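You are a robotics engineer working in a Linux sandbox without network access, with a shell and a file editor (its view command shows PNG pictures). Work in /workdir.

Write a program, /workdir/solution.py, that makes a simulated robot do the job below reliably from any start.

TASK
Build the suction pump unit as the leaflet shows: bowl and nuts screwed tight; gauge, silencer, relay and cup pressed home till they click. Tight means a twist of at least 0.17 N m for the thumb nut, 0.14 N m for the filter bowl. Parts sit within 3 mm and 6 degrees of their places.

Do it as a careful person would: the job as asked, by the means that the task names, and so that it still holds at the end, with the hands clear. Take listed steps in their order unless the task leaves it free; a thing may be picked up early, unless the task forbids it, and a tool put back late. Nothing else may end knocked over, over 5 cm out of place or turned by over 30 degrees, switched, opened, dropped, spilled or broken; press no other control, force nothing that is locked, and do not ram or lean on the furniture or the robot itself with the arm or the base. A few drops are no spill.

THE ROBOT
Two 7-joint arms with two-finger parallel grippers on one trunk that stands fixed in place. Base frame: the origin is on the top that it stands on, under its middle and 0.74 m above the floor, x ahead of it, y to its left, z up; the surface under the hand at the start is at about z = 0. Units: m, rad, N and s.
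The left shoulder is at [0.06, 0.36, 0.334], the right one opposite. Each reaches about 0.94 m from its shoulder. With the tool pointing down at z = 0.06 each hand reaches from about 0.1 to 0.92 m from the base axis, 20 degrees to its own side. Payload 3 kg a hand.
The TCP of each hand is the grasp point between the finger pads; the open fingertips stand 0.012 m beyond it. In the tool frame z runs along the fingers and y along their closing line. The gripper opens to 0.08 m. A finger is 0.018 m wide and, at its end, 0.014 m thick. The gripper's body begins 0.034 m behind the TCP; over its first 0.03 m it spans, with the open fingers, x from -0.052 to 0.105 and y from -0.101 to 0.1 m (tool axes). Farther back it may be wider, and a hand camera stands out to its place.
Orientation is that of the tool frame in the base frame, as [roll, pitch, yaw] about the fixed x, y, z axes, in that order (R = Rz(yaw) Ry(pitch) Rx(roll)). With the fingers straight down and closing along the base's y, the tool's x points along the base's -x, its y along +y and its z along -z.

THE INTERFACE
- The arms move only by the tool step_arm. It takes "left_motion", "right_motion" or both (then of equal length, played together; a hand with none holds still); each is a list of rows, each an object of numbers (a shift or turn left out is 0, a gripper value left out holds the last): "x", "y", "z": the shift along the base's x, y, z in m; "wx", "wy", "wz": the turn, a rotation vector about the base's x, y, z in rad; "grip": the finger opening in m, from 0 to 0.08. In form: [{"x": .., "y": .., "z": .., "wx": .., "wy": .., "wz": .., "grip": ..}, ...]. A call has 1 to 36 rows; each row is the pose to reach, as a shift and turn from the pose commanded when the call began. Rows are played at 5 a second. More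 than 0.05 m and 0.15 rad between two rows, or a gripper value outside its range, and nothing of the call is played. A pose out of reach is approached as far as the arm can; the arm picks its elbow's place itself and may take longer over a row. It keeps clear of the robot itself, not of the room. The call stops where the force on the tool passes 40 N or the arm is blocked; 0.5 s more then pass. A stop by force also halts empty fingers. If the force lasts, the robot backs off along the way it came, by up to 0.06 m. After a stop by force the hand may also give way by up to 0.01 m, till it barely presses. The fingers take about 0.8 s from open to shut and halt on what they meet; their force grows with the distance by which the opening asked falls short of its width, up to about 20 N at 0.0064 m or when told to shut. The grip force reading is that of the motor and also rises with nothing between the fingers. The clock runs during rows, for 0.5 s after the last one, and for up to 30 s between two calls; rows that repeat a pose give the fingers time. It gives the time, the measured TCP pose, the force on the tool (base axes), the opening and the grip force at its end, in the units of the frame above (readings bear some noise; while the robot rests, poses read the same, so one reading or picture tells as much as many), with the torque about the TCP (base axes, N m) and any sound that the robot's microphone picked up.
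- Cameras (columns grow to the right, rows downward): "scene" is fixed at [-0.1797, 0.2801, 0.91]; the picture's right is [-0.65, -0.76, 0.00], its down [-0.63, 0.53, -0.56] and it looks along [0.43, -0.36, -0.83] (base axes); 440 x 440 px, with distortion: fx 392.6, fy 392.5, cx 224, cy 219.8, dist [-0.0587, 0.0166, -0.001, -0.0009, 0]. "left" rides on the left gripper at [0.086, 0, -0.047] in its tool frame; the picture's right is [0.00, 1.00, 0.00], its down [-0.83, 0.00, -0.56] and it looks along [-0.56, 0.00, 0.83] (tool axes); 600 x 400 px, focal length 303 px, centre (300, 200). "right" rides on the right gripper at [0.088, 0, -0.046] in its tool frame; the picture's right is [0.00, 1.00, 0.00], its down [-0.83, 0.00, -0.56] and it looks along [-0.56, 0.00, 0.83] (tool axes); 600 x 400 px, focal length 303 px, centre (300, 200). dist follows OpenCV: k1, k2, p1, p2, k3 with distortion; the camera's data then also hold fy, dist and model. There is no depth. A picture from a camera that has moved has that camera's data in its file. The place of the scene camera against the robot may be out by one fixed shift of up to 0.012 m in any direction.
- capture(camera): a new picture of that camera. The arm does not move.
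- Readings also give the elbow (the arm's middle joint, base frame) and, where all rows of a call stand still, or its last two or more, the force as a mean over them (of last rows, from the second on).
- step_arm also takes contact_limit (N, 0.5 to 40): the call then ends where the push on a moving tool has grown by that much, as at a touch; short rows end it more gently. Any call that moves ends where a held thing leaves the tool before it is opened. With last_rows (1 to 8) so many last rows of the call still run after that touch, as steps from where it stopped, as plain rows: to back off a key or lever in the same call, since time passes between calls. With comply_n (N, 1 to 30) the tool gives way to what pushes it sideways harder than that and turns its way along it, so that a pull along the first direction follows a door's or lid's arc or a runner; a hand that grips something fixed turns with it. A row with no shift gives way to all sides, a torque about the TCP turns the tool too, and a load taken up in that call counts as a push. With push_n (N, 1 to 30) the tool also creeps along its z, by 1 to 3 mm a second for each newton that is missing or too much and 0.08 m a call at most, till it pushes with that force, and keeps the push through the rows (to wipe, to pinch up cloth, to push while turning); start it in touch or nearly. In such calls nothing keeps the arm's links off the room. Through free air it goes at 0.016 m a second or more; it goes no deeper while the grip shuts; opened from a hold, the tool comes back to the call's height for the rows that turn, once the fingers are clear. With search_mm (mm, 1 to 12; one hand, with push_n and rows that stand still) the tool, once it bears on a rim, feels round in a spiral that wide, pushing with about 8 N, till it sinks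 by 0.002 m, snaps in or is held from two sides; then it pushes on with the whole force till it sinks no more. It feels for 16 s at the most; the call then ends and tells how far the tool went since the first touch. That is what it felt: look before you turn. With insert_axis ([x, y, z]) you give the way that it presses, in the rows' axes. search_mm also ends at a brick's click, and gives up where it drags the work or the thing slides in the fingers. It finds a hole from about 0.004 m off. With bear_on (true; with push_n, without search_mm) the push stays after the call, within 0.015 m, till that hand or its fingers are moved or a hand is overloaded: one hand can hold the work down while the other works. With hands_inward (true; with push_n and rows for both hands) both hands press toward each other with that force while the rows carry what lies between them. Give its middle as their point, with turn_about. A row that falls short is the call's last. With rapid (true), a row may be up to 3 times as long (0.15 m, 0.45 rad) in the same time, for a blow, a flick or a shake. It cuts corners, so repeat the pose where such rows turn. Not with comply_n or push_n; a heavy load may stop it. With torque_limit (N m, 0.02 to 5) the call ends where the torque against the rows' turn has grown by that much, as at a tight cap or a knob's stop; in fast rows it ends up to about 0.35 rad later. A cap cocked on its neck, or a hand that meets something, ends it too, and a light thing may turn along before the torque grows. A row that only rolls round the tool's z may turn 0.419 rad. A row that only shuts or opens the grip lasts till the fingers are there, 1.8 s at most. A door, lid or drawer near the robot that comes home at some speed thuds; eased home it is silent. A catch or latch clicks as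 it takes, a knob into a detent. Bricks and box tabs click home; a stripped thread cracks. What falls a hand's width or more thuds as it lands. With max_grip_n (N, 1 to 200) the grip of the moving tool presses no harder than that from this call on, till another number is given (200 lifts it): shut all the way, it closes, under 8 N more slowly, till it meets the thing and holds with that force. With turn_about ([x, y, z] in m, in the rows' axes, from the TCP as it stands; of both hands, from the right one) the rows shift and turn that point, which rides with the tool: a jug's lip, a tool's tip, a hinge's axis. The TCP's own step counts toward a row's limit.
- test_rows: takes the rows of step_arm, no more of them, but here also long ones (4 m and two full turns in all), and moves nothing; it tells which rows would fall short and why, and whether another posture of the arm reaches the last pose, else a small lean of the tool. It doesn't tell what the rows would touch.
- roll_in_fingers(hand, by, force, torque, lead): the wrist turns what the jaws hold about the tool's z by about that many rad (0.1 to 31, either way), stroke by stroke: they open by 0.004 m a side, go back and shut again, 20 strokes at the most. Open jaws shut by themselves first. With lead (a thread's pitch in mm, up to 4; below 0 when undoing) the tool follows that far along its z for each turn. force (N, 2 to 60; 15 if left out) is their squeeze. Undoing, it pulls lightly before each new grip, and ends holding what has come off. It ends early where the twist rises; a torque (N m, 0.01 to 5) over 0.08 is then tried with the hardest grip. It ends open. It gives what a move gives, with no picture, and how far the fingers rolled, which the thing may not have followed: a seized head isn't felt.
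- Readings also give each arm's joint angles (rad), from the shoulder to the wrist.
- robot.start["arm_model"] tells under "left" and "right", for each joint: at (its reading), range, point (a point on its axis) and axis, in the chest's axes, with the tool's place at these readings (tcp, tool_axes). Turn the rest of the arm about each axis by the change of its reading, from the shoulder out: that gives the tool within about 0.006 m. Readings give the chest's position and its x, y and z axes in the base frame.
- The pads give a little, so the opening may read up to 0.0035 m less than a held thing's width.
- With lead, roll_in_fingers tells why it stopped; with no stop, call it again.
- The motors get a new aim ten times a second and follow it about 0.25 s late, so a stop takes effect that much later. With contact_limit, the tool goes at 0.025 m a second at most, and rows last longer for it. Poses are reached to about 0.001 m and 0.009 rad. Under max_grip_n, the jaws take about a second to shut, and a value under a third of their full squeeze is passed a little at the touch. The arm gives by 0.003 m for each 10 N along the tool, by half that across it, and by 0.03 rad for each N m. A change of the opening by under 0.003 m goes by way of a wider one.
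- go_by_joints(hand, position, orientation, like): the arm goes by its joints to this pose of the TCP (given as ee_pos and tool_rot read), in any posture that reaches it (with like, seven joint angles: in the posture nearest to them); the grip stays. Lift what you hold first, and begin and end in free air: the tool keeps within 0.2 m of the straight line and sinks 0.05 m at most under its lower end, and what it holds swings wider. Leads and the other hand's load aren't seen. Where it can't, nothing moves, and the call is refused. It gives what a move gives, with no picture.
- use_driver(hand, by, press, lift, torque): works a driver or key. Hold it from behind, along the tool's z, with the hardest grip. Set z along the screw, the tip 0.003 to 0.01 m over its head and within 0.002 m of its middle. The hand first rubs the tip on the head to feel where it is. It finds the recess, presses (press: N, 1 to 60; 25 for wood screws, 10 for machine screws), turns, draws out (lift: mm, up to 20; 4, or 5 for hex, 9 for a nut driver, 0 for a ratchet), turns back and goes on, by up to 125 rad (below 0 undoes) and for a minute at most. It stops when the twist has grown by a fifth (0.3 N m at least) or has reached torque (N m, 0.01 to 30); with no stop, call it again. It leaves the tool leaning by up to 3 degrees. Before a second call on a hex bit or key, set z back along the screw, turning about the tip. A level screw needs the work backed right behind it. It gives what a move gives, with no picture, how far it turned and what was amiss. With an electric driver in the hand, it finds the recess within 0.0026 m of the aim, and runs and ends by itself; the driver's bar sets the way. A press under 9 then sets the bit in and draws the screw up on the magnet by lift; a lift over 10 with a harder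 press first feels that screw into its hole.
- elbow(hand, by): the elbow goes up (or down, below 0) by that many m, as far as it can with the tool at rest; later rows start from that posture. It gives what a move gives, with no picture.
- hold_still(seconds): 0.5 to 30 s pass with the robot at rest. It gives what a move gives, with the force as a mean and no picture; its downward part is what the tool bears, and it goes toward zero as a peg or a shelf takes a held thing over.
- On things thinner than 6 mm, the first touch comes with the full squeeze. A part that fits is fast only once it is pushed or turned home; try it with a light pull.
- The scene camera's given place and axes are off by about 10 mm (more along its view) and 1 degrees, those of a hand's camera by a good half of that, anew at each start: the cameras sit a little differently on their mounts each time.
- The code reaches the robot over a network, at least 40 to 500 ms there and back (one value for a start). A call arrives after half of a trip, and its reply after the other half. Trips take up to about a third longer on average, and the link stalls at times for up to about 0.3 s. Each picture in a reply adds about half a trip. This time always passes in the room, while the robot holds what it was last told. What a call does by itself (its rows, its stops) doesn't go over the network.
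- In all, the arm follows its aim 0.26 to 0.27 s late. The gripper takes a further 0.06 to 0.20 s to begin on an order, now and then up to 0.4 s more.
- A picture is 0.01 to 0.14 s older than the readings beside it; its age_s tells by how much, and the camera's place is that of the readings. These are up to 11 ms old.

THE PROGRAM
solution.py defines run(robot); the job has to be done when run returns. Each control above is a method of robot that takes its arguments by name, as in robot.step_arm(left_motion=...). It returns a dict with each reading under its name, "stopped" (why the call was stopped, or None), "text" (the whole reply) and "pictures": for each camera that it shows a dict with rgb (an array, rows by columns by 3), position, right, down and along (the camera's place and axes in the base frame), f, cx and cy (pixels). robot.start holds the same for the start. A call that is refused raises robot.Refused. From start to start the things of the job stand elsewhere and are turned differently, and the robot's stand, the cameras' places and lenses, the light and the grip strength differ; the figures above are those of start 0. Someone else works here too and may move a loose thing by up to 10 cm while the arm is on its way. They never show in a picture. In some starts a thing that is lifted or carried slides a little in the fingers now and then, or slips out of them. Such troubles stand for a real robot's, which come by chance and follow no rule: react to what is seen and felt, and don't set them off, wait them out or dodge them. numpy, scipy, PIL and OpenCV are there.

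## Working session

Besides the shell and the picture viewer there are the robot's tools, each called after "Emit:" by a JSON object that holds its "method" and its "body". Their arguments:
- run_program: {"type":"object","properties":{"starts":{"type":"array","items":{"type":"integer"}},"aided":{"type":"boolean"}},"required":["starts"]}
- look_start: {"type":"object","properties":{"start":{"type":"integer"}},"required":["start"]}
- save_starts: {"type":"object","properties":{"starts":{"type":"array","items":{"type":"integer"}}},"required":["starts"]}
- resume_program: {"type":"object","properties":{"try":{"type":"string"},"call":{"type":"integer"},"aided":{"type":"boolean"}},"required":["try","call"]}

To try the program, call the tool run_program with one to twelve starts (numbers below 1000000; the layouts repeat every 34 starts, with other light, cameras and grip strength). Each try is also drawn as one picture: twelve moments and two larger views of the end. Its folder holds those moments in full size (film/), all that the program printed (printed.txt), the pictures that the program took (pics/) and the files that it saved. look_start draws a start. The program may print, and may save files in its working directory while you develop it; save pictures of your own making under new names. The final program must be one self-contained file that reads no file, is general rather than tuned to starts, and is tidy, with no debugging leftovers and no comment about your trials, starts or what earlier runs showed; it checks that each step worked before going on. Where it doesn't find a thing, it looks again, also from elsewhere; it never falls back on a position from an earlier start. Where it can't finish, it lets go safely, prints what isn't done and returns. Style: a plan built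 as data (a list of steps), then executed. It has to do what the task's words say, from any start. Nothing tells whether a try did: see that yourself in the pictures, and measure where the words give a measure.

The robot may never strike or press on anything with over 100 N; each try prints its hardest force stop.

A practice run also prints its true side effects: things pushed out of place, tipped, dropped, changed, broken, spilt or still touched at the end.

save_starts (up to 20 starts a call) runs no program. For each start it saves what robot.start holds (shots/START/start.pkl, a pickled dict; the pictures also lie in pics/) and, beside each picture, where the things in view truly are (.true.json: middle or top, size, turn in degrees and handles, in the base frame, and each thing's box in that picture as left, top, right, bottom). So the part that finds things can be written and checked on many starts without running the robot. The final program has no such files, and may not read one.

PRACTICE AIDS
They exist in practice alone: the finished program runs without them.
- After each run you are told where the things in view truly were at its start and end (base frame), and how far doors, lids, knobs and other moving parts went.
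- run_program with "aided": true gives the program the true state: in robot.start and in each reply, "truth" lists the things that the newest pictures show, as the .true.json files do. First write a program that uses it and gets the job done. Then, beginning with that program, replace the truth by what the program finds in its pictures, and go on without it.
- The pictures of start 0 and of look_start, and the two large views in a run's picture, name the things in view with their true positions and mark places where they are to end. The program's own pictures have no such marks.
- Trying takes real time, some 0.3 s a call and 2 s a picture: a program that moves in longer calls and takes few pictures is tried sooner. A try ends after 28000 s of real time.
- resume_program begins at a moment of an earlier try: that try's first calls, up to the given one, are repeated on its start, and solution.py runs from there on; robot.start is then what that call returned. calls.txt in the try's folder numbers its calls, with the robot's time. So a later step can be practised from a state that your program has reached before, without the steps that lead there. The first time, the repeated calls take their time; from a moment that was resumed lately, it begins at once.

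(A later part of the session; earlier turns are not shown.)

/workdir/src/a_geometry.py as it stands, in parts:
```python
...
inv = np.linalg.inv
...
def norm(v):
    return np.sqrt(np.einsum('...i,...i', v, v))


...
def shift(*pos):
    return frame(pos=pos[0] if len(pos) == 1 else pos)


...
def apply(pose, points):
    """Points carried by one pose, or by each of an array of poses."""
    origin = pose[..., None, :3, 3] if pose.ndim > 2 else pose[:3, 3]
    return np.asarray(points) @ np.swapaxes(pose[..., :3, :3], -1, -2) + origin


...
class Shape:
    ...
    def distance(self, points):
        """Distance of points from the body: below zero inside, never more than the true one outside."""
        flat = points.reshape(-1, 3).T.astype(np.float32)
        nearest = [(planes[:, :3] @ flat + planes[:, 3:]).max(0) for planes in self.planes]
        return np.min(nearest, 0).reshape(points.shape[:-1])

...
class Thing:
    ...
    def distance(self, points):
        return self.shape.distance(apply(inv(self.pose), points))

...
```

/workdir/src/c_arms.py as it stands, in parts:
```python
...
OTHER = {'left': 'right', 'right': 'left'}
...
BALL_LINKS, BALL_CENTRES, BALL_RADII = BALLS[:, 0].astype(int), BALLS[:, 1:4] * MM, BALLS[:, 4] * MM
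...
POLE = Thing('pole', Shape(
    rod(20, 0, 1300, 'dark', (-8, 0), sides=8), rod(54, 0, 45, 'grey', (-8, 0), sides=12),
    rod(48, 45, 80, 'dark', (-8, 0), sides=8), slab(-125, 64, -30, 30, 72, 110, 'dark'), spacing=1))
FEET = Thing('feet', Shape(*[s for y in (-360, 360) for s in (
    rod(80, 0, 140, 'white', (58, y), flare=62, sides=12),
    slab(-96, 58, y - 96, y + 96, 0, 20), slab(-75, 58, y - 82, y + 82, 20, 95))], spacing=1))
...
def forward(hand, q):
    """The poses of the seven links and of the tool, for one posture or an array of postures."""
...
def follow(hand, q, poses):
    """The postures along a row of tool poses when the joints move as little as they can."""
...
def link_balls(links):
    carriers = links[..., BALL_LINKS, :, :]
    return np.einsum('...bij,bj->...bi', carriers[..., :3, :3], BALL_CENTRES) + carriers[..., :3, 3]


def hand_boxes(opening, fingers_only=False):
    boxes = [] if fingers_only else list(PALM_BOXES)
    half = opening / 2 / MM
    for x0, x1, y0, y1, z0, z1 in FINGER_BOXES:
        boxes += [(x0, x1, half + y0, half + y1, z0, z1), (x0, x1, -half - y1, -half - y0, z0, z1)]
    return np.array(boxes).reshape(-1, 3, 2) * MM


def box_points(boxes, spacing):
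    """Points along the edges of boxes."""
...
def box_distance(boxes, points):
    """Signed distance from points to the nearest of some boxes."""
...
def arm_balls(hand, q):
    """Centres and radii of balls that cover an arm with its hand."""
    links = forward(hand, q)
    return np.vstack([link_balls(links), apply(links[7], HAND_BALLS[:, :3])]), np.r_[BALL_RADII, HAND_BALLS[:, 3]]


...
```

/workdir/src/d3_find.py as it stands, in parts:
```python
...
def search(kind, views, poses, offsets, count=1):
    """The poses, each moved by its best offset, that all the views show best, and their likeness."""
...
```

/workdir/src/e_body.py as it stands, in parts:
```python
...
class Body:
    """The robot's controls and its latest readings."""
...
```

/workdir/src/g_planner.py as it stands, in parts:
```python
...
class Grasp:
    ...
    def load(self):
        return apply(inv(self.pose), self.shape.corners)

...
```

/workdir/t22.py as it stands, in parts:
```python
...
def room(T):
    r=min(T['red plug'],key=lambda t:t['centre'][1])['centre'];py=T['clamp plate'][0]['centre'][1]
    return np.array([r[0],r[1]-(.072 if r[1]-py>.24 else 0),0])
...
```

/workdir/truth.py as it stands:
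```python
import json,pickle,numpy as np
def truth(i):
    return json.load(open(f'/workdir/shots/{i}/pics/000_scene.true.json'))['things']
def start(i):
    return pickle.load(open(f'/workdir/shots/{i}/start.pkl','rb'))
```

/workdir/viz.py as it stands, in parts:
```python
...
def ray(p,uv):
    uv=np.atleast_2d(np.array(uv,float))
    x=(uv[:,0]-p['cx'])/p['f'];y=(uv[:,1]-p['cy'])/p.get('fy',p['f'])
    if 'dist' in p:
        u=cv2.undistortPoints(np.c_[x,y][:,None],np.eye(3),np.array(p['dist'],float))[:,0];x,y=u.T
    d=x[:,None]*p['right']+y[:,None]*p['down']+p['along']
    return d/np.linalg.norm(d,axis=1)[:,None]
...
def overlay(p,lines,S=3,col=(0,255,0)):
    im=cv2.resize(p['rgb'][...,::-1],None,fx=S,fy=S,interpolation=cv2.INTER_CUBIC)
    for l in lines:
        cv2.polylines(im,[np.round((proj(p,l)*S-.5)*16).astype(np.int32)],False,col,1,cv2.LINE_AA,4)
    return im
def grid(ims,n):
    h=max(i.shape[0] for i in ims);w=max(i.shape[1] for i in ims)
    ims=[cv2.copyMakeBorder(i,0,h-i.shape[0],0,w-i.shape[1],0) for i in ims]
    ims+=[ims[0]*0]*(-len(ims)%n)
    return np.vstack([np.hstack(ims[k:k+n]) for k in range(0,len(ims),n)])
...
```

```bash
cd /workdir; cut -c1-330 runs/015_start2/log.txt | head -16; grep -h -c travel runs/015*/log.txt; grep -h park runs/015*/log.txt; cat > t25.py <<'E'
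from dev import *
import re
def comps(hand,q,other):
    links=forward(hand,q);balls=link_balls(links);far,near,inner,free=BALL_LINKS>=4,BALL_LINKS<=1,BALL_LINKS<=3,BALL_LINKS>=2
    boxes=hand_boxes(.04);pr=apply(links[7],box_points(boxes,.02));ob,orad=arm_balls(OTHER[hand],other)
    return dict(hfeet=FEET.distance(pr).min(),hpole=POLE.distance(pr).min(),hoth=(box_distance(boxes,apply(inv(links[7]),ob))-orad).min(),
      hown=(box_distance(boxes,apply(inv(links[7]),balls[inner]))-BALL_RADII[inner]).min(),afeet=(FEET.distance(balls[far])-BALL_RADII[far]).min(),apole=(POLE.distance(balls[free])-BALL_RADII[free]).min(),
      aoth=((norm(balls[:,None]-ob)-orad).min(1)-BALL_RADII).min(),aown=((norm(balls[far,None]-balls[None,near])-BALL_RADII[near]).min(1)-BALL_RADII[far]).min())
if __name__=='__main__':
  for f in sorted(glob.glob('runs/015*/out.pkl')):
    for o in load(f):
        goal,P,q,st,txt=o['track'][-1];c=comps(o['hand'],q,o['other']);k=sorted(c,key=c.get)[:2]
        why=[l for l in txt.split('\n') if not l.startswith(('left_','right_','clock','chest','truth','{','[',' ')) and 'joints allow' not in l]
        print(o['hand'][0],'base' if o['centre'][1] else 'pole','r %.3f'%norm((P[:3,3]-o['centre'])[:2]),'miss %2.0f'%(norm((P-goal)[:3,3])*1e3),'q4 %.2f q6 %.2f'%(q[3],q[5]),' '.join('%s %.0f'%(a,c[a]*1e3) for a in k),st,str(why)[:60] if len(sys.argv)>1 else '')
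E
python3 t25.py | sort | awk 'NR%2==0' | head -70
```

```text
right [ 0.06 -0.36  0.  ] phi 0.23 lean 0.6 yaw 0.63 right hand would fall short: row 27, 28, 29, 30, 31, 32, 33, 34, 35, 36 (row 27: joint 4 at its end (1 is at the shoulder); short by 0.004 m and 0.0 rad; no clear posture reaches the last pose from here)
   real 9 [10.  2.  0.] None ["right hand out of reach, approached as far as the arm can: row 3 (row 3: the arm would meet the robot's body; short by 0.006 m and 0.0 rad)"]
right [ 0.06 -0.36  0.  ] phi 0.42 lean 0.0 yaw -0.67 right hand would fall short: row 20, 21, 22, 23, 24, 25, 26, 27, 28, 29, 30, 31, 32, 33, 34, 35, 36 (row 20: the arm would meet the robot's body; short by 0.008 m and 0.0 rad; no clear posture reaches the last pose from here)
   real 2 [9. 4. 1.] None ['right hand out of reach, approached as far as the arm can: row 3 (row 3: joint 2, 4 at its end (1 is at the shoulder); short by 0.005 m and 0.0 rad)']
right [ 0.06 -0.36  0.  ] phi 1.04 lean 0.0 yaw 1.90 right hand would fall short: row 23, 24, 25, 26, 27, 28, 29, 30, 31, 32, 33, 34, 35, 36 (row 23: the arm would meet the robot's body; short by 0.006 m and 0.0 rad; no clear posture reaches the last pose from here)
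   real 2 [5. 8. 1.] None ['right hand out of reach, approached as far as the arm can: row 3 (row 3: joint 2, 4 at its end (1 is at the shoulder); short by 0.005 m and 0.0 rad)']
right [ 0.06 -0.36  0.  ] phi 0.69 lean 0.0 yaw 2.66 right hand would fall short: row 19, 20, 21, 22, 23, 24, 25, 26, 27, 28, 29, 30, 31, 32, 33, 34, 35, 36 (row 19: the arm would meet the robot's body; short by 0.007 m and 0.0 rad; no clear posture reaches the last pose from here)
   real 2 [7. 5. 0.] None ['right hand out of reach, approached as far as the arm can: row 3 (row 3: joint 2, 4 at its end (1 is at the shoulder); short by 0.008 m and 0.0 rad)']
right [ 0.06 -0.36  0.  ] phi 0.10 lean 0.6 yaw 2.54 right hand would fall short: row 31, 32, 33, 34, 35, 36 (row 31: the arm would meet the robot's body; short by 0.005 m and 0.0 rad; no clear posture reaches the last pose from here)
   real 4 [ 6.  0. -1.] stopped in row 4 (right hand): the arm was blocked (forearm on something outside); the commanded pose is now the measured one ['the right forearm leant on something, up to 40 N', 'hardest press of base, trunk or arm so far: 40 N', 'stops so far: 1', 'stopped in row 4 (right hand): the arm was blocked (for
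right [ 0.06 -0.36  0.  ] phi 0.11 lean 0.0 yaw 1.96 right hand would fall short: row 19, 20, 21, 22, 23, 24, 25, 26, 27, 28, 29, 30, 31, 32, 33, 34, 35, 36 (row 19: the arm would meet the robot's body; short by 0.009 m and 0.0 rad; no clear posture reaches the last pose from here)
   real 2 [18.  3. -0.] None ["right hand out of reach, approached as far as the arm can: row 1 (row 1: the arm would meet the robot's body; short by 0.004 m and 0.0 rad)", 'hardest press of base, trunk or arm so far: 40 N', 'stops so far: 1']
right [ 0.06 -0.36  0.  ] phi 0.09 lean 0.0 yaw 0.18 right hand would fall short: row 17, 18, 19, 20, 21, 22, 23, 24, 25, 26, 27, 28, 29, 30, 31, 32, 33, 34, 35, 36 (row 17: joint 4, 6 at its end (1 is at the shoulder); short by 0.008 m and 0.0 rad; no clear posture reaches the last pose from here)
   real 2 [19.  2. -0.] None ["right hand out of reach, approached as far as the arm can: row 1 (row 1: the arm would meet the robot's body; short by 0.005 m and 0.0 rad)", 'hardest press of base, trunk or arm so far: 40 N', 'stops so far: 1']
right [ 0.06 -0.36  0.  ] phi 1.12 lean 0.0 yaw -2.91 right hand would fall short: row 22, 23, 24, 25, 26, 27, 28, 29, 30, 31, 32, 33, 34, 35, 36 (row 22: joint 4, 7 at its end (1 is at the shoulder); short by 0.006 m and 0.0 rad; no clear posture reaches the last pose from here)
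   real 2 [4. 9. 1.] None ['right hand out of reach, approached as far as the arm can: row 2 (row 2: joint 2, 4 at its end (1 is at the shoulder); short by 0.003 m and 0.0 rad)', 'hardest press of base, trunk or arm so far: 40 N', 'stops so far: 1']
1
0
1
l base r 0.106 miss 21 q4 -2.01 q6 2.72 hoth 18 hfeet 26 None 
l base r 0.106 miss 22 q4 -2.10 q6 2.86 hoth -11 aoth 8 None 
l base r 0.109 miss  6 q4 -2.27 q6 3.21 hoth 4 aoth 26 None 
l base r 0.117 miss 15 q4 -1.44 q6 2.03 hoth 20 aoth 33 None 
l base r 0.118 miss 17 q4 -1.61 q6 2.21 hoth 20 hfeet 46 None 
l base r 0.123 miss 21 q4 -2.17 q6 2.77 hoth -2 aoth 4 None 
l base r 0.133 miss 13 q4 -1.79 q6 2.38 hoth -16 aoth 22 None 
l base r 0.136 miss 16 q4 -1.43 q6 2.10 hoth -13 aoth 29 None 
l base r 0.136 miss 16 q4 -2.19 q6 2.72 hoth -7 aoth 17 None 
l base r 0.137 miss 18 q4 -1.94 q6 2.52 hoth -11 aoth 8 None 
l base r 0.138 miss 18 q4 -1.58 q6 1.80 hoth 25 aoth 26 None 
l base r 0.156 miss 18 q4 -1.41 q6 1.73 hoth 41 aoth 46 None 
l base r 0.165 miss  9 q4 -1.68 q6 2.16 hoth 1 aoth 17 None 
l base r 0.168 miss 12 q4 -1.99 q6 1.92 hoth 1 aoth 8 None 
l base r 0.170 miss 15 q4 -2.11 q6 2.43 aoth 8 hoth 49 None 
l base r 0.172 miss 17 q4 -1.93 q6 2.36 hoth 8 aoth 31 None 
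l base r 0.183 miss  9 q4 -2.17 q6 2.34 apole -56 aoth 12 None 
l base r 0.186 miss 12 q4 -2.15 q6 2.45 aoth 14 hoth 24 None 
l base r 0.189 miss 15 q4 -2.27 q6 2.49 aoth -8 apole 7 None 
l base r 0.192 miss 18 q4 -2.22 q6 2.23 aoth -10 hoth 19 None 
l base r 0.271 miss  7 q4 -2.74 q6 3.02 apole 24 hpole 44 None 
l pole r 0.034 miss  1 q4 -2.70 q6 2.44 hpole -15 apole 13 None 
l pole r 0.035 miss  1 q4 -2.94 q6 2.35 hpole 0 aown 7 None 
l pole r 0.049 miss 14 q4 -2.83 q6 2.63 apole -13 hpole -11 None 
l pole r 0.050 miss 17 q4 -2.80 q6 2.62 hpole -16 apole -12 None 
l pole r 0.074 miss 22 q4 -2.72 q6 2.60 apole -7 hpole -1 None 
l pole r 0.097 miss 10 q4 -2.93 q6 2.60 hpole -6 apole 36 None 
l pole r 0.104 miss 17 q4 -2.68 q6 2.61 hpole -13 apole 21 None 
r base r 0.120 miss 18 q4 -3.03 q6 1.05 hown 4 aown 24 None 
r base r 0.143 miss  5 q4 -3.03 q6 1.57 apole 10 hown 12 None 
r base r 0.159 miss 22 q4 -3.00 q6 1.68 aown 33 hown 40 stopped in row 4 (right hand): the arm was blocked; the commanded pose is now the measured one 
r base r 0.169 miss 13 q4 -3.00 q6 1.87 hown 33 hfeet 67 stopped in row 3 (right hand): the arm was blocked; the commanded pose is now the measured one 
r base r 0.193 miss 19 q4 -3.03 q6 1.48 apole 4 aown 34 None 
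r base r 0.216 miss  6 q4 -2.87 q6 1.96 aown 86 hown 109 stopped in row 4 (right hand): the arm was blocked (forearm on something outside); the commanded pose is now the measured one 
r base r 0.228 miss 18 q4 -3.00 q6 2.04 aown 48 hpole 56 stopped in row 4 (right hand): the arm was blocked; the commanded pose is now the measured one 
r base r 0.229 miss 19 q4 -3.02 q6 2.17 aown 65 hown 80 stopped in row 3 (right hand): the arm was blocked (forearm on something outside); the commanded pose is now the measured one 
r base r 0.255 miss  8 q4 -3.03 q6 1.40 aown 31 apole 39 None 
r base r 0.255 miss  8 q4 -3.04 q6 1.40 aown 30 apole 36 None 
r base r 0.255 miss  9 q4 -3.03 q6 1.40 apole 21 aown 31 None 
r base r 0.255 miss  9 q4 -3.03 q6 1.41 aown 31 apole 39 None 
r base r 0.256 miss 10 q4 -3.03 q6 1.40 aown 30 apole 32 None 
r base r 0.256 miss 10 q4 -3.03 q6 1.41 aown 30 apole 31 None 
r base r 0.256 miss 10 q4 -3.03 q6 1.41 aown 30 apole 35 None 
r base r 0.259 miss 13 q4 -3.03 q6 1.70 apole 6 aown 32 None 
r base r 0.264 miss 18 q4 -3.03 q6 1.95 apole 25 aown 35 None 
r base r 0.264 miss 18 q4 -3.03 q6 1.96 apole -26 aown 36 None 
r base r 0.265 miss 19 q4 -3.03 q6 2.01 apole 12 aown 36 None 
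r base r 0.265 miss 20 q4 -3.03 q6 1.99 apole 26 aown 36 None 
r base r 0.266 miss 21 q4 -3.03 q6 2.02 apole -1 aown 36 None 
r pole r 0.033 miss  0 q4 -2.82 q6 2.56 apole -27 hpole 2 None 
r pole r 0.034 miss  1 q4 -2.72 q6 2.46 apole -37 hpole -2 None 
r pole r 0.034 miss  1 q4 -2.82 q6 2.56 apole -28 hpole -10 None 
r pole r 0.040 miss  5 q4 -2.76 q6 2.60 apole -23 hpole -13 None 
r pole r 0.062 miss  9 q4 -2.59 q6 2.36 apole -54 hpole 13 None 
r pole r 0.084 miss 14 q4 -2.93 q6 2.59 hpole -12 apole -10 None 
r pole r 0.098 miss 10 q4 -2.74 q6 2.55 hpole -16 apole -1 None 
r pole r 0.140 miss 16 q4 -2.53 q6 2.57 apole -46 hpole 20 None 
```

```bash
cd /workdir; cat > t26.py <<'E'
from t25 import *
n=0
for f in sorted(glob.glob('runs/015*/out.pkl')):
    for o in load(f):
        h=o['hand'];q0=o['q'];dev=[];ap=[]
        qs=follow(h,q0,[t[1] for t in o['track']])
        for (goal,P,q,st,txt),qp in zip(o['track'],qs):
            dev.append(norm(forward(h,q)[3,:3,3]-forward(h,qp)[3,:3,3]));ap.append(comps(h,q,o['other'])['apole'])
        goal,P,q,st,txt=o['track'][-1]
        B=link_balls(forward(h,q));g=POLE.distance(B)-BALL_RADII;k=g.argmin()
        lean=[l[:70] for t in o['track'] for l in t[4].split('\n') if 'leant' in l]
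        if lean or min(ap)<-.02 or n%6==0: print(f[9:16],h[0],'base' if o['centre'][1] else 'pole','dev',(np.nan_to_num(dev)*1e3).round().astype(int),'apole',(np.array(ap)*1e3).round().astype(int)[-3:],'ball',k,B[k].round(2),'ymin %.3f'%(B[:,1]-BALL_RADII).min(),q.round(1),lean[:1])
        n+=1
E
python3 t26.py | cut -c1-260
```

```text
start17 r base dev [  0   5   5  41 214 355 354] apole [74  4  4] ball 17 [-0.01 -0.09  0.41] ymin -0.475 [-0.7 -1.4  1.3 -3.   1.1  1.5 -0.5] []
start17 r base dev [ 1  1  1  1  2  3  2  3 23] apole [81 93 89] ball 31 [ 0.06 -0.11  0.25] ymin -0.570 [-0.9  0.9  2.  -3.  -0.7  1.7  0.9] ['the right forearm leant on something, up to 38 N']
start17 r base dev [ 1 96 96] apole [ 25 -26 -26] ball 12 [-0.01 -0.05  0.44] ymin -0.477 [-1.1 -1.1  1.3 -3.   1.2  2.   1.7] []
start17 r base dev [  1 105 286] apole [64 48 31] ball 20 [-0.   -0.09  0.34] ymin -0.492 [-0.1 -1.7  1.4 -3.   1.5  1.4 -2.5] []
start17 r base dev [1 2 4 5 2 4 5 3] apole [109 109 105] ball 31 [ 0.19 -0.12  0.23] ymin -0.586 [-0.9  1.   1.9 -3.  -0.8  1.6 -3.2] ['the right forearm leant on something, up to 63 N']
start17 l base dev [3 3 4 4 5 5 4] apole [-39 -49 -56] ball 18 [-0.01  0.02  0.53] ymin -0.262 [ 0.7 -0.5 -2.1 -2.2 -0.7  2.3 -1.8] []
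start17 l base dev [0 0 0 0 1 1 0] apole [56 59 59] ball 18 [0.12 0.05 0.55] ymin -0.223 [-0.9  0.3 -0.6 -2.3  0.2  2.5  0.2] []
start17 l base dev [ 0  0  1  1  1  1  1  1 65 65] apole [ 78 138 138] ball 15 [0.18 0.11 0.51] ymin -0.389 [-0.8  0.9 -0.7 -1.4  0.3  2.1  0.3] []
start17 l pole dev [ 0  0  0  0  1  1  0  0  0  0 49 89] apole [15 20 13] ball 29 [ 0.06 -0.03  0.29] ymin -0.111 [-2.6 -0.2  1.1 -2.7 -0.1  2.4  2.1] []
start17 r pole dev [ 0  1  1  1  1  1  1  1  0  0 68 97] apole [-49 -50 -38] ball 23 [ 0.   -0.03  0.39] ymin -0.488 [ 2.8 -0.3 -1.3 -2.7 -0.   2.4 -2.4] []
start17 r pole dev [ 0  0  0  0  0  0 65 71 71] apole [-26 -27 -27] ball 23 [ 0.02 -0.03  0.37] ymin -0.490 [-0.2  0.2  1.7 -2.6 -0.4  2.6  1.2] []
start17 r pole dev [  0   1   2   3   3   4   6   6   8   9  80 131] apole [-46 -43 -28] ball 23 [-0.01 -0.05  0.39] ymin -0.463 [ 1.7 -0.2 -0.1 -2.8  0.5  2.6 -1.9] []
start17 r pole dev [ 0  0  0  1  0  0  2 25 51 70 81 88] apole [-14 -10 -23] ball 27 [0.03 0.02 0.41] ymin -0.476 [ 2.5 -0.2 -0.9 -2.8 -0.3  2.6 -2.3] []
start17 r pole dev [0 0 0 0 0 0 0 0 1 1 1 1] apole [  8  -9 -27] ball 27 [ 0.03 -0.01  0.41] ymin -0.476 [ 1.1 -0.3  0.6 -2.9  0.3  2.6 -0.8] []
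start2/ r base dev [ 0  1  2  2 16] apole [224 225 222] ball 6 [ 0.02 -0.3   0.33] ymin -0.525 [ 0.6 -0.3 -0.5 -2.9 -0.2  2.  -2.3] ['the right forearm leant on something, up to 40 N']
start2/ r base dev [ 0  4  5 38] apole [142 139 135] ball 29 [ 0.25 -0.17  0.29] ymin -0.546 [ 1.  -0.5 -0.3 -3.  -0.2  2.2 -2.5] ['the right forearm leant on something, up to 99 N']
start2/ r base dev [  4 141 141] apole [78  6  6] ball 12 [-0.04 -0.07  0.46] ymin -0.463 [-0.9 -1.1  1.2 -3.   1.2  2.  -1.3] []
start2/ l base dev [0 0 5 6 7 8 8 9] apole [61 53 52] ball 18 [0.12 0.02 0.54] ymin -0.268 [-1.3  0.3 -0.2 -2.1  0.1  2.4  0.7] []
start2/ l base dev [ 0  0  1  1  1 27 61 79] apole [ 96 123 138] ball 15 [0.16 0.14 0.56] ymin -0.344 [-0.7  0.7 -0.8 -1.7  0.6  2.2 -0.3] []
start2/ l pole dev [0 0 1 1 1 1 1 1 2 2 2 2] apole [50 30 25] ball 30 [0.06 0.02 0.3 ] ymin -0.010 [-1.3 -0.2 -0.1 -2.9 -1.1  2.4  0.8] []
start2/ r pole dev [ 1  0  0  0  0  0  0  0  0  0 44] apole [-38 -50 -54] ball 23 [0.01 0.   0.39] ymin -0.488 [ 2.8 -0.1 -1.3 -2.6  0.1  2.4  1.7] []
start2/ r pole dev [1 1 1 1 2 3 3 3 3 3] apole [  6  -6 -10] ball 30 [0.03 0.01 0.29] ymin -0.486 [ 1.1 -0.4  0.5 -2.9  0.3  2.6 -2.8] []
start2/ r pole dev [0 0 0 0 1 1 1 1 1 1 4 4] apole [-11  -8 -26] ball 27 [0.03 0.01 0.41] ymin -0.461 [ 1.4 -0.2  0.2 -2.8  0.1  2.6 -1. ] []
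start2/ r pole dev [ 0  0  0  0  1  1  1  6  6  7  7 33] apole [-35 -41 -27] ball 23 [-0.01 -0.05  0.39] ymin -0.462 [ 1.8 -0.2 -0.3 -2.8  0.5  2.6  1.7] []
start9/ r base dev [  2 132 148] apole [ 57 -20 -26] ball 12 [-0.01 -0.05  0.43] ymin -0.458 [-1.  -1.1  1.3 -3.   1.2  2.  -2. ] []
start9/ r base dev [  2 100 264] apole [63 48 35] ball 20 [ 0.02 -0.09  0.34] ymin -0.491 [-0.2 -1.7  1.5 -3.   1.5  1.4 -1.7] []
start9/ r base dev [ 1  1  2  2 93] apole [82 90 89] ball 30 [ 0.08 -0.11  0.28] ymin -0.570 [ 2.  -0.8 -1.  -3.  -0.7  2.  -3. ] ['the right forearm leant on something, up to 40 N']
start9/ r base dev [ 0  1  1  2  2  1  2 62 73] apole [-31 -26 -23] ball 12 [-0.01 -0.05  0.44] ymin -0.456 [ 2.1  1.1 -1.9 -3.   0.8  1.5  1.8] []
start9/ r base dev [ 0  0  1  1  2  3  4 89] apole [ 94 107 113] ball 29 [ 0.18 -0.15  0.27] ymin -0.575 [ 1.7 -0.6 -0.8 -3.  -0.4  1.9 -1. ] ['the right forearm leant on something, up to 67 N']
start9/ r base dev [ 0  0  0 31 92] apole [204 190 188] ball 29 [ 0.3  -0.24  0.29] ymin -0.585 [ 0.9 -0.6 -0.6 -3.  -0.4  2.2 -1.3] ['the right forearm leant on something, up to 259 N']
start9/ l base dev [ 0  1  1  1  2  2  3  3 25 25] apole [ 93 103 102] ball 18 [0.19 0.01 0.52] ymin -0.311 [-0.9  0.5 -0.5 -2.  -0.1  2.6  2.7] []
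start9/ l base dev [0 2 1 1 1 1 1 1 3 4 0] apole [107 108 104] ball 25 [ 0.15 -0.08  0.28] ymin -0.233 [-0.8  0.5 -0.6 -2.3  0.7  3.2  2.6] []
start9/ l base dev [1 0 1 1 2 2 3 3 3 3] apole [169 162 160] ball 15 [0.18 0.15 0.56] ymin -0.329 [-0.6  0.7 -0.8 -1.8  0.3  2.4  3. ] []
start9/ l pole dev [0 1 1 1 1 6 6] apole [34 19 19] ball 25 [ 0.08 -0.01  0.37] ymin -0.178 [-2.2  0.1  0.8 -2.5 -0.1  2.6 -2.1] []
start9/ r pole dev [ 0  0  0  0  0  0  0  0  1  1 27 67] apole [-45 -53 -37] ball 23 [-0.   -0.03  0.39] ymin -0.476 [ 2.5 -0.2 -0.9 -2.7  0.2  2.5 -1.4] []
start9/ r pole dev [1 1 1 1 1 6 6] apole [-35 -46 -46] ball 22 [ 0.   -0.01  0.41] ymin -0.450 [ 2.   0.1 -0.5 -2.5  0.   2.6  2.1] []
```

View /workdir/runs/015_start2/film.png

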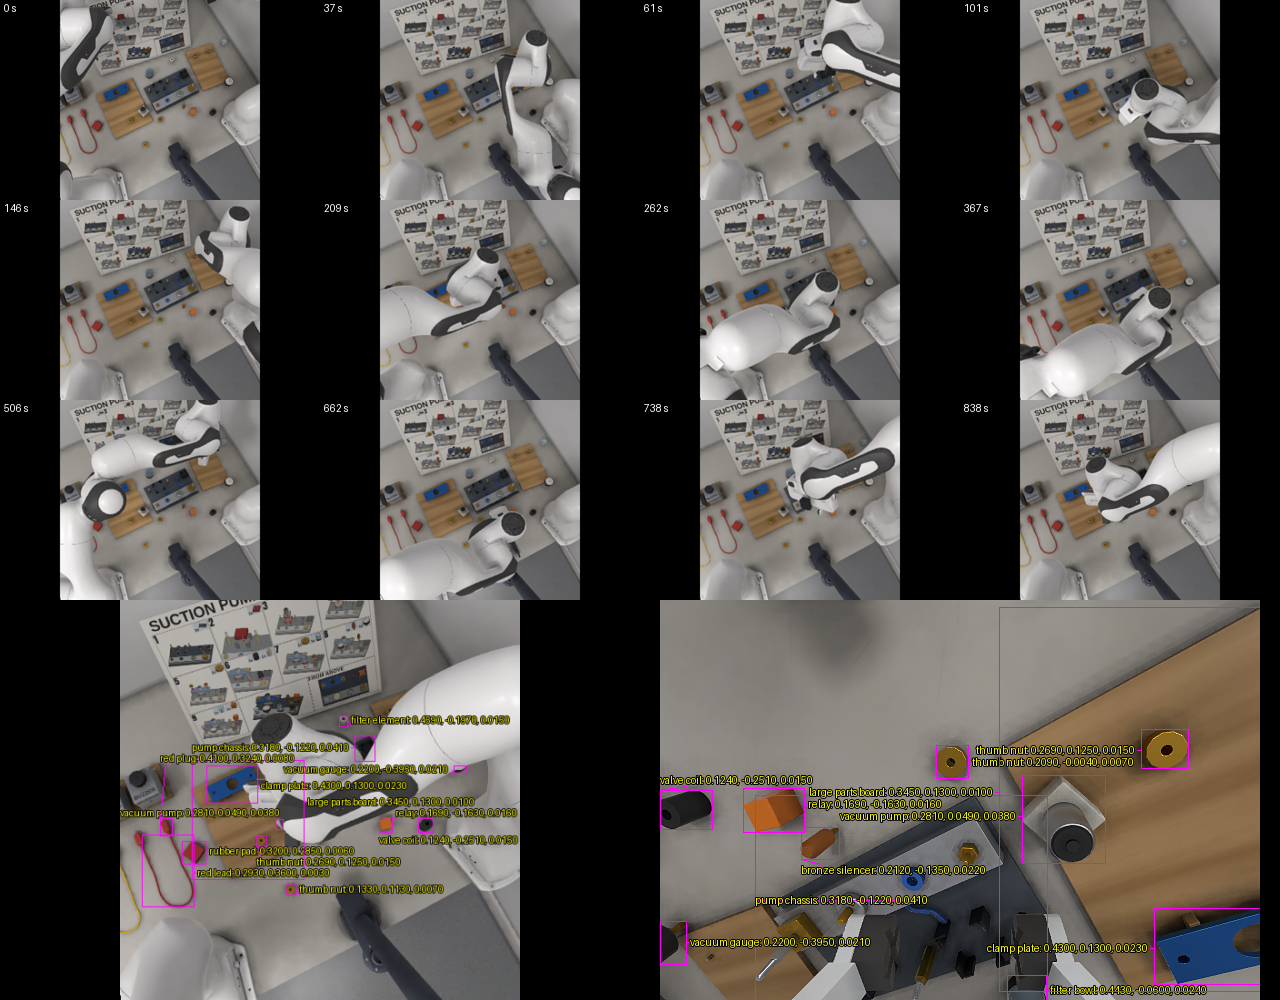

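```bash
cd /workdir; cat > t27.py <<'E'
from dev import *
import viz
ims=[]
for i in (0,2,9,17,11,21):
    p=TR.start(i)['pictures']['scene'];p={k:np.array(v) if isinstance(v,list) else v for k,v in p.items()}
    L=[np.array([t,h]) for t,h in zip(POLE.shape.tail,POLE.shape.head)]
    L=[np.linspace(l[0],l[1],8) for l in L if l[:,2].max()<.2]+[np.linspace([-.008,0,0],[-.008,0,.7],8)]
    ims.append(viz.overlay(p,L,S=1))
cv2.imwrite('pics/a.png',grid(ims,3))
E
python3 t27.py
```

```text
(no output)
```

View /workdir/pics/a.png

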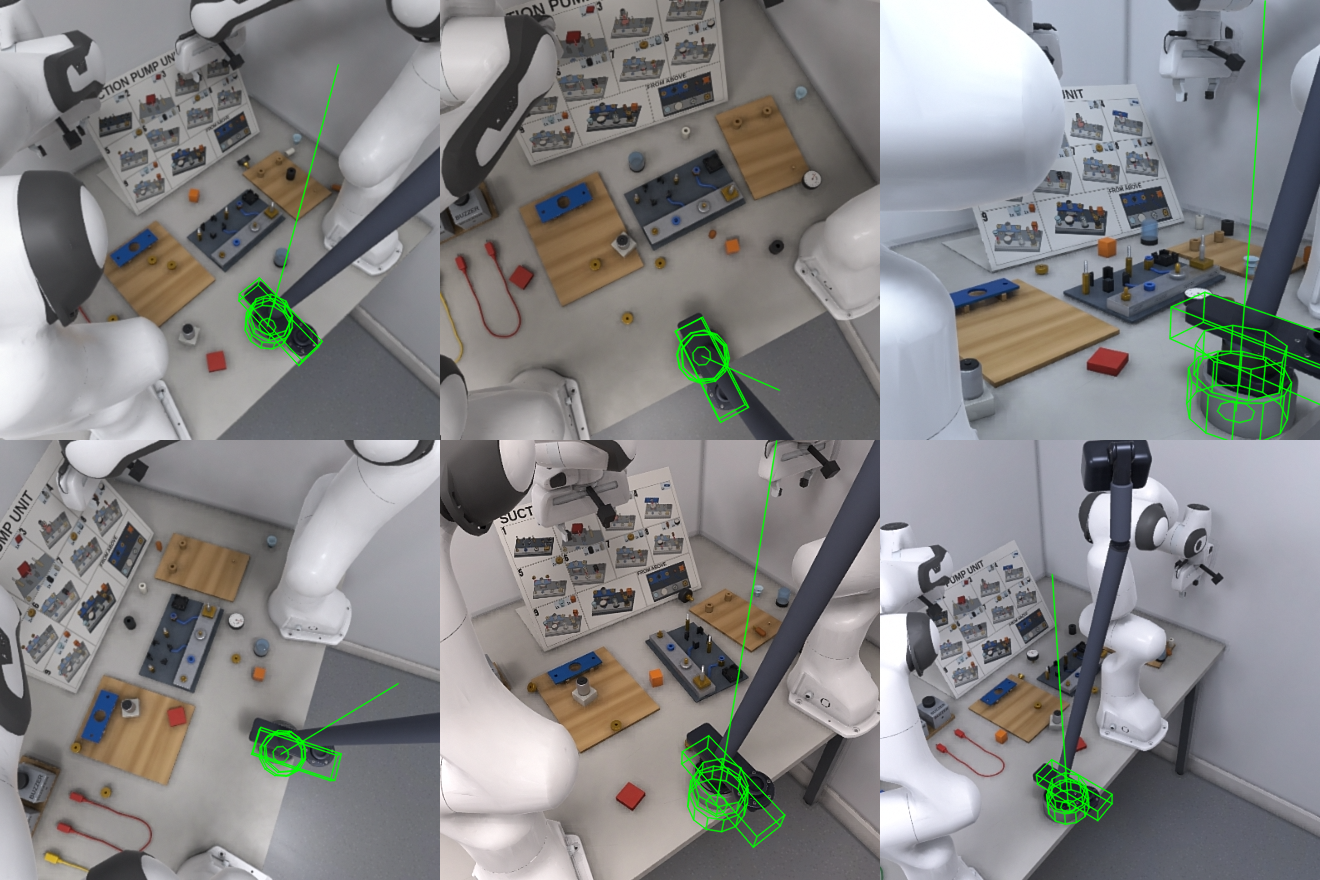

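```bash
cd /workdir; cat > t27.py <<'E'
from dev import *
import viz
for i,uvs in ((0,[(430,168),(300,293)]),(9,[(425,130),(395,270)]),(11,[(420,40),(305,295)]),(21,[(240,105),(192,320),(238,20)]),(2,[(335,430)])):
    p=TR.start(i)['pictures']['scene'];p={k:np.array(v) if isinstance(v,list) else v for k,v in p.items()}
    d=viz.ray(p,uvs);print(i,p['position']+d*(-p['position'][1]/d[:,1])[:,None])
E
python3 t27.py; cat > t28.py <<'E'
from t25 import *
import re
R=[]
for f in sorted(glob.glob('runs/015*/out.pkl')):
    for o in load(f):
        h=o['hand'];txt=o['test']['text'];m=re.search(r'\(row (\d+): ([^;]*);',txt)
        P=[shift(np.array([0,0,-.14*t]))@o['P'] for t in (.25,.5,.75)]+[shift(w)@o['P'] for w in o['W']]
        qs=follow(h,o['q'],P)[3:]
        if not m: continue
        n=int(m[1])-1;q=qs[max(n-1,0)]
        if np.isnan(q).any(): continue
        c=comps(h,q,o['other']);c.pop('apole');k=sorted(c,key=c.get)[:3]
        R.append((h[0],'base' if o['centre'][1] else 'pole',m[2][:18],'row %d r %.3f'%(n,norm((P[3+max(n-1,0)][:3,3]-o['centre'])[:2])),'q4 %.2f'%q[3],' '.join('%s %.0f'%(a,c[a]*1e3) for a in k)))
for r in sorted(R)[::2]: print(*r)
E
python3 t28.py
```

```text
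0 [[-0.123  0.     0.66 ]
 [-0.053  0.     0.275]]
9 [[-0.056 -0.     0.308]
 [-0.039  0.     0.173]]
11 [[-0.097  0.     0.631]
 [-0.039  0.     0.248]]
21 [[-0.153  0.     0.803]
 [-0.03   0.     0.202]
 [-0.146  0.     0.936]]
2 [[-0.064  0.     0.568]]
l base joint 1, 2 at its  row 2 r 0.294 q4 -2.37 hpole -15 hfeet 112 aown 148
l base the arm would meet row 16 r 0.210 q4 -2.08 hfeet 34 aoth 66 hoth 69
l base the arm would meet row 17 r 0.204 q4 -1.71 hfeet 29 hoth 49 afeet 52
l base the arm would meet row 17 r 0.204 q4 -1.92 hfeet 30 hoth 51 afeet 59
l base the arm would meet row 17 r 0.204 q4 -2.16 hfeet 21 aoth 44 hpole 52
l base the arm would meet row 17 r 0.204 q4 -2.26 hfeet 22 afeet 26 hpole 28
l base the arm would meet row 18 r 0.198 q4 -2.18 hfeet 32 aoth 39 hpole 43
l base the arm would meet row 19 r 0.192 q4 -1.86 hfeet 31 hoth 58 afeet 113
l base the arm would meet row 20 r 0.186 q4 -1.77 hfeet 29 hoth 56 afeet 81
l base the arm would meet row 20 r 0.186 q4 -2.00 hfeet 31 hoth 58 aoth 79
l base the arm would meet row 21 r 0.180 q4 -2.10 hfeet 22 aoth 30 afeet 34
l base the arm would meet row 23 r 0.168 q4 -1.39 hfeet 24 hoth 49 afeet 73
l base the arm would meet row 24 r 0.162 q4 -1.95 hfeet 33 hoth 53 afeet 78
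l base the arm would meet row 24 r 0.162 q4 -2.33 hfeet 18 hoth 53 afeet 58
l base the arm would meet row 25 r 0.156 q4 -1.44 hfeet 34 aoth 45 afeet 49
l base the arm would meet row 25 r 0.156 q4 -2.02 aoth 11 hfeet 31 afeet 32
l base the arm would meet row 25 r 0.156 q4 -2.09 aoth 0 hfeet 21 afeet 23
l base the arm would meet row 26 r 0.150 q4 -2.09 hfeet 27 hoth 50 afeet 73
l base the arm would meet row 27 r 0.144 q4 -1.39 hfeet 34 hoth 59 afeet 64
l base the arm would meet row 28 r 0.138 q4 -2.05 hfeet 31 afeet 58 hoth 59
l base the arm would meet row 30 r 0.126 q4 -1.99 hfeet 26 afeet 54 aoth 69
l pole the arm would meet row 17 r 0.154 q4 -2.43 hpole 4 hfeet 81 aoth 90
l pole the arm would meet row 20 r 0.136 q4 -2.37 hpole -14 hfeet 86 afeet 98
l pole the arm would meet row 20 r 0.136 q4 -2.88 hpole -7 aown 84 afeet 94
l pole the arm would meet row 28 r 0.088 q4 -2.65 hpole -6 aown 115 hfeet 142
l pole the arm would meet row 28 r 0.088 q4 -2.71 hpole -17 aown 108 hfeet 140
l pole the arm would meet row 28 r 0.088 q4 -2.86 hpole -17 aown 88 afeet 98
l pole the arm would meet row 29 r 0.082 q4 -2.74 hpole -12 aown 65 hfeet 88
l pole the arm would meet row 31 r 0.070 q4 -2.40 hpole 1 hfeet 95 afeet 105
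r base joint 4 at its end row 23 r 0.168 q4 -3.17 aown 32 afeet 51 hfeet 61
r base joint 4, 6 at its  row 16 r 0.210 q4 -3.14 aown 28 hfeet 31 afeet 38
r base joint 4, 7 at its  row 17 r 0.204 q4 -3.12 aown -28 afeet 35 hpole 48
r base the arm would meet row 15 r 0.216 q4 -2.88 hfeet 37 hpole 65 afeet 67
r base the arm would meet row 15 r 0.216 q4 -2.97 hfeet 39 aown 49 hown 70
r base the arm would meet row 16 r 0.210 q4 -3.05 aown 61 afeet 85 hfeet 102
r base the arm would meet row 17 r 0.204 q4 -2.97 hfeet 29 aown 42 hown 50
r base the arm would meet row 17 r 0.205 q4 -2.98 hfeet 34 aown 40 hown 66
r base the arm would meet row 18 r 0.198 q4 -2.88 hfeet 29 hown 48 aown 56
r base the arm would meet row 18 r 0.198 q4 -2.93 hfeet 25 hown 46 afeet 58
r base the arm would meet row 18 r 0.198 q4 -3.03 hfeet 25 aown 35 hown 46
r base the arm would meet row 19 r 0.192 q4 -3.00 hfeet 25 aown 30 hown 44
r base the arm would meet row 19 r 0.192 q4 -3.06 hfeet 31 aown 32 afeet 43
r base the arm would meet row 20 r 0.186 q4 -3.12 hfeet 30 aown 51 hown 57
r base the arm would meet row 20 r 0.187 q4 -3.12 hfeet 31 aown 51 hown 59
r base the arm would meet row 22 r 0.174 q4 -3.27 aown -25 hfeet 14 afeet 28
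r base the arm would meet row 23 r 0.168 q4 -3.04 aown 9 hfeet 37 afeet 52
r base the arm would meet row 24 r 0.162 q4 -2.99 hfeet 33 hown 52 aown 63
r base the arm would meet row 24 r 0.162 q4 -3.23 aown -64 afeet 28 hfeet 35
r base the arm would meet row 26 r 0.150 q4 -3.03 hfeet 27 hown 47 aown 64
r base the arm would meet row 31 r 0.120 q4 -2.98 hfeet 22 aown 55 hown 67
r pole the arm would meet row 19 r 0.142 q4 -2.50 hpole -15 hfeet 77 afeet 100
r pole the arm would meet row 20 r 0.137 q4 -2.85 hpole -12 aown 89 afeet 113
r pole the arm would meet row 26 r 0.100 q4 -2.49 hpole -2 hfeet 97 aoth 123
r pole the arm would meet row 28 r 0.088 q4 -2.50 hpole -4 hfeet 88 afeet 106
r pole the arm would meet row 28 r 0.088 q4 -2.71 hpole -18 aown 107 hfeet 139
r pole the arm would meet row 29 r 0.083 q4 -2.85 hpole -17 aown 89 afeet 104
r pole the arm would meet row 31 r 0.070 q4 -2.55 hpole -10 hfeet 119 aoth 121
```

```bash
cd /workdir; cat > t29.py <<'E'
from t25 import *
class R: start=TR.start(2)
lim=Body(R).limits;print(lim['right'])
rows=[]
for f in sorted(glob.glob('runs/015*/out.pkl')):
    for o in load(f):
        h=o['hand'];q0=o['q']
        for goal,P,q,st,txt in o['track']:
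            qp=follow(h,q0,[goal])[0];d=norm(forward(h,q)[3,:3,3]-forward(h,qp)[3,:3,3]);bad=d>.012 or norm((P-goal)[:3,3])>.004
            c=comps(h,qp,o['other']);c.pop('apole');room=np.minimum(qp-lim[h][0],lim[h][1]-qp)
            c.update(q4=room[3]/10,qo=np.delete(room,3).min()/10);rows.append((bad,d,c,h));q0=q
            if bad: break
keys=list(rows[0][2]);good=[r[2] for r in rows if not r[0]]
print('least in good rows',{k:np.round(np.sort([g[k] for g in good])[[0,2,5]]*1e3).tolist() for k in keys})
T=dict(hfeet=.03,hpole=.002,hoth=.045,hown=.03,afeet=.04,aoth=.025,aown=.025,q4=.012,qo=.01)
print('good but outside',sum(any(g[k]<T[k] for k in T) for g in good),'of',len(good))
for bad,d,c,h in rows:
    if bad and not any(c[k]<T[k] for k in T): print(h,'%.0f'%(d*1e3),{k:round(float(v*1e3)) for k,v in c.items()})
print([round(float(r[2]['q4']*10),2) for r in rows if r[0] and r[2]['q4']<.025])
E
python3 t29.py
```

```text
[[-2.862 -1.728 -2.862 -3.037 -2.862  0.017 -3.648]
 [ 2.862  1.728  2.862 -0.105  2.862  3.718  2.077]]
least in good rows {'hfeet': [23.0, 29.0, 36.0], 'hpole': [-17.0, -14.0, -10.0], 'hoth': [-12.0, -10.0, -5.0], 'hown': [35.0, 48.0, 57.0], 'afeet': [85.0, 98.0, 98.0], 'aoth': [-4.0, 3.0, 9.0], 'aown': [5.0, 6.0, 13.0], 'q4': [0.0, 1.0, 1.0], 'qo': [-2.0, 1.0, 7.0]}
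good but outside 228 of 693
left 43 {'hfeet': 85, 'hpole': 172, 'hoth': 77, 'hown': 299, 'afeet': 104, 'aoth': 69, 'aown': 204, 'q4': 134, 'qo': 114}
left 22 {'hfeet': 121, 'hpole': 46, 'hoth': 97, 'hown': 276, 'afeet': 170, 'aoth': 122, 'aown': 107, 'q4': 32, 'qo': 63}
left 24 {'hfeet': 154, 'hpole': 11, 'hoth': 147, 'hown': 241, 'afeet': 196, 'aoth': 155, 'aown': 106, 'q4': 32, 'qo': 60}
left 50 {'hfeet': 140, 'hpole': 3, 'hoth': 112, 'hown': 226, 'afeet': 158, 'aoth': 118, 'aown': 115, 'q4': 39, 'qo': 125}
right 65 {'hfeet': 103, 'hpole': 3, 'hoth': 95, 'hown': 293, 'afeet': 149, 'aoth': 104, 'aown': 123, 'q4': 45, 'qo': 113}
right 72 {'hfeet': 166, 'hpole': 5, 'hoth': 152, 'hown': 152, 'afeet': 186, 'aoth': 155, 'aown': 101, 'q4': 27, 'qo': 135}
right 18 {'hfeet': 112, 'hpole': 38, 'hoth': 111, 'hown': 305, 'afeet': 163, 'aoth': 129, 'aown': 116, 'q4': 39, 'qo': 95}
right 22 {'hfeet': 120, 'hpole': 242, 'hoth': 548, 'hown': 99, 'afeet': 183, 'aoth': 490, 'aown': 84, 'q4': 15, 'qo': 135}
left 14 {'hfeet': 167, 'hpole': 12, 'hoth': 141, 'hown': 245, 'afeet': 172, 'aoth': 124, 'aown': 114, 'q4': 38, 'qo': 112}
right 47 {'hfeet': 128, 'hpole': 5, 'hoth': 121, 'hown': 236, 'afeet': 144, 'aoth': 121, 'aown': 121, 'q4': 43, 'qo': 55}
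right 41 {'hfeet': 164, 'hpole': 3, 'hoth': 159, 'hown': 194, 'afeet': 190, 'aoth': 173, 'aown': 96, 'q4': 24, 'qo': 48}
left 43 {'hfeet': 86, 'hpole': 170, 'hoth': 70, 'hown': 304, 'afeet': 104, 'aoth': 64, 'aown': 203, 'q4': 132, 'qo': 116}
left 14 {'hfeet': 104, 'hpole': 216, 'hoth': 90, 'hown': 298, 'afeet': 119, 'aoth': 78, 'aown': 216, 'q4': 134, 'qo': 100}
right 28 {'hfeet': 144, 'hpole': 12, 'hoth': 132, 'hown': 222, 'afeet': 156, 'aoth': 130, 'aown': 111, 'q4': 36, 'qo': 133}
[-0.0, -0.04, -0.0, -0.03, -0.04, -0.02, -0.03, -0.03, -0.01, -0.02, -0.03, -0.02, -0.03, 0.04, 0.23, 0.17, -0.02, -0.02, -0.05, -0.02, 0.15, -0.04, -0.04, -0.02, -0.0, -0.01, -0.05, -0.02, -0.05, -0.02, 0.17, 0.16, 0.12, 0.12, 0.24, -0.02, -0.04, -0.02, -0.01, -0.01, -0.01, -0.04, -0.04, 0.07, -0.02, -0.01, -0.04, -0.01, -0.0, 0.2, 0.11, 0.17]
```

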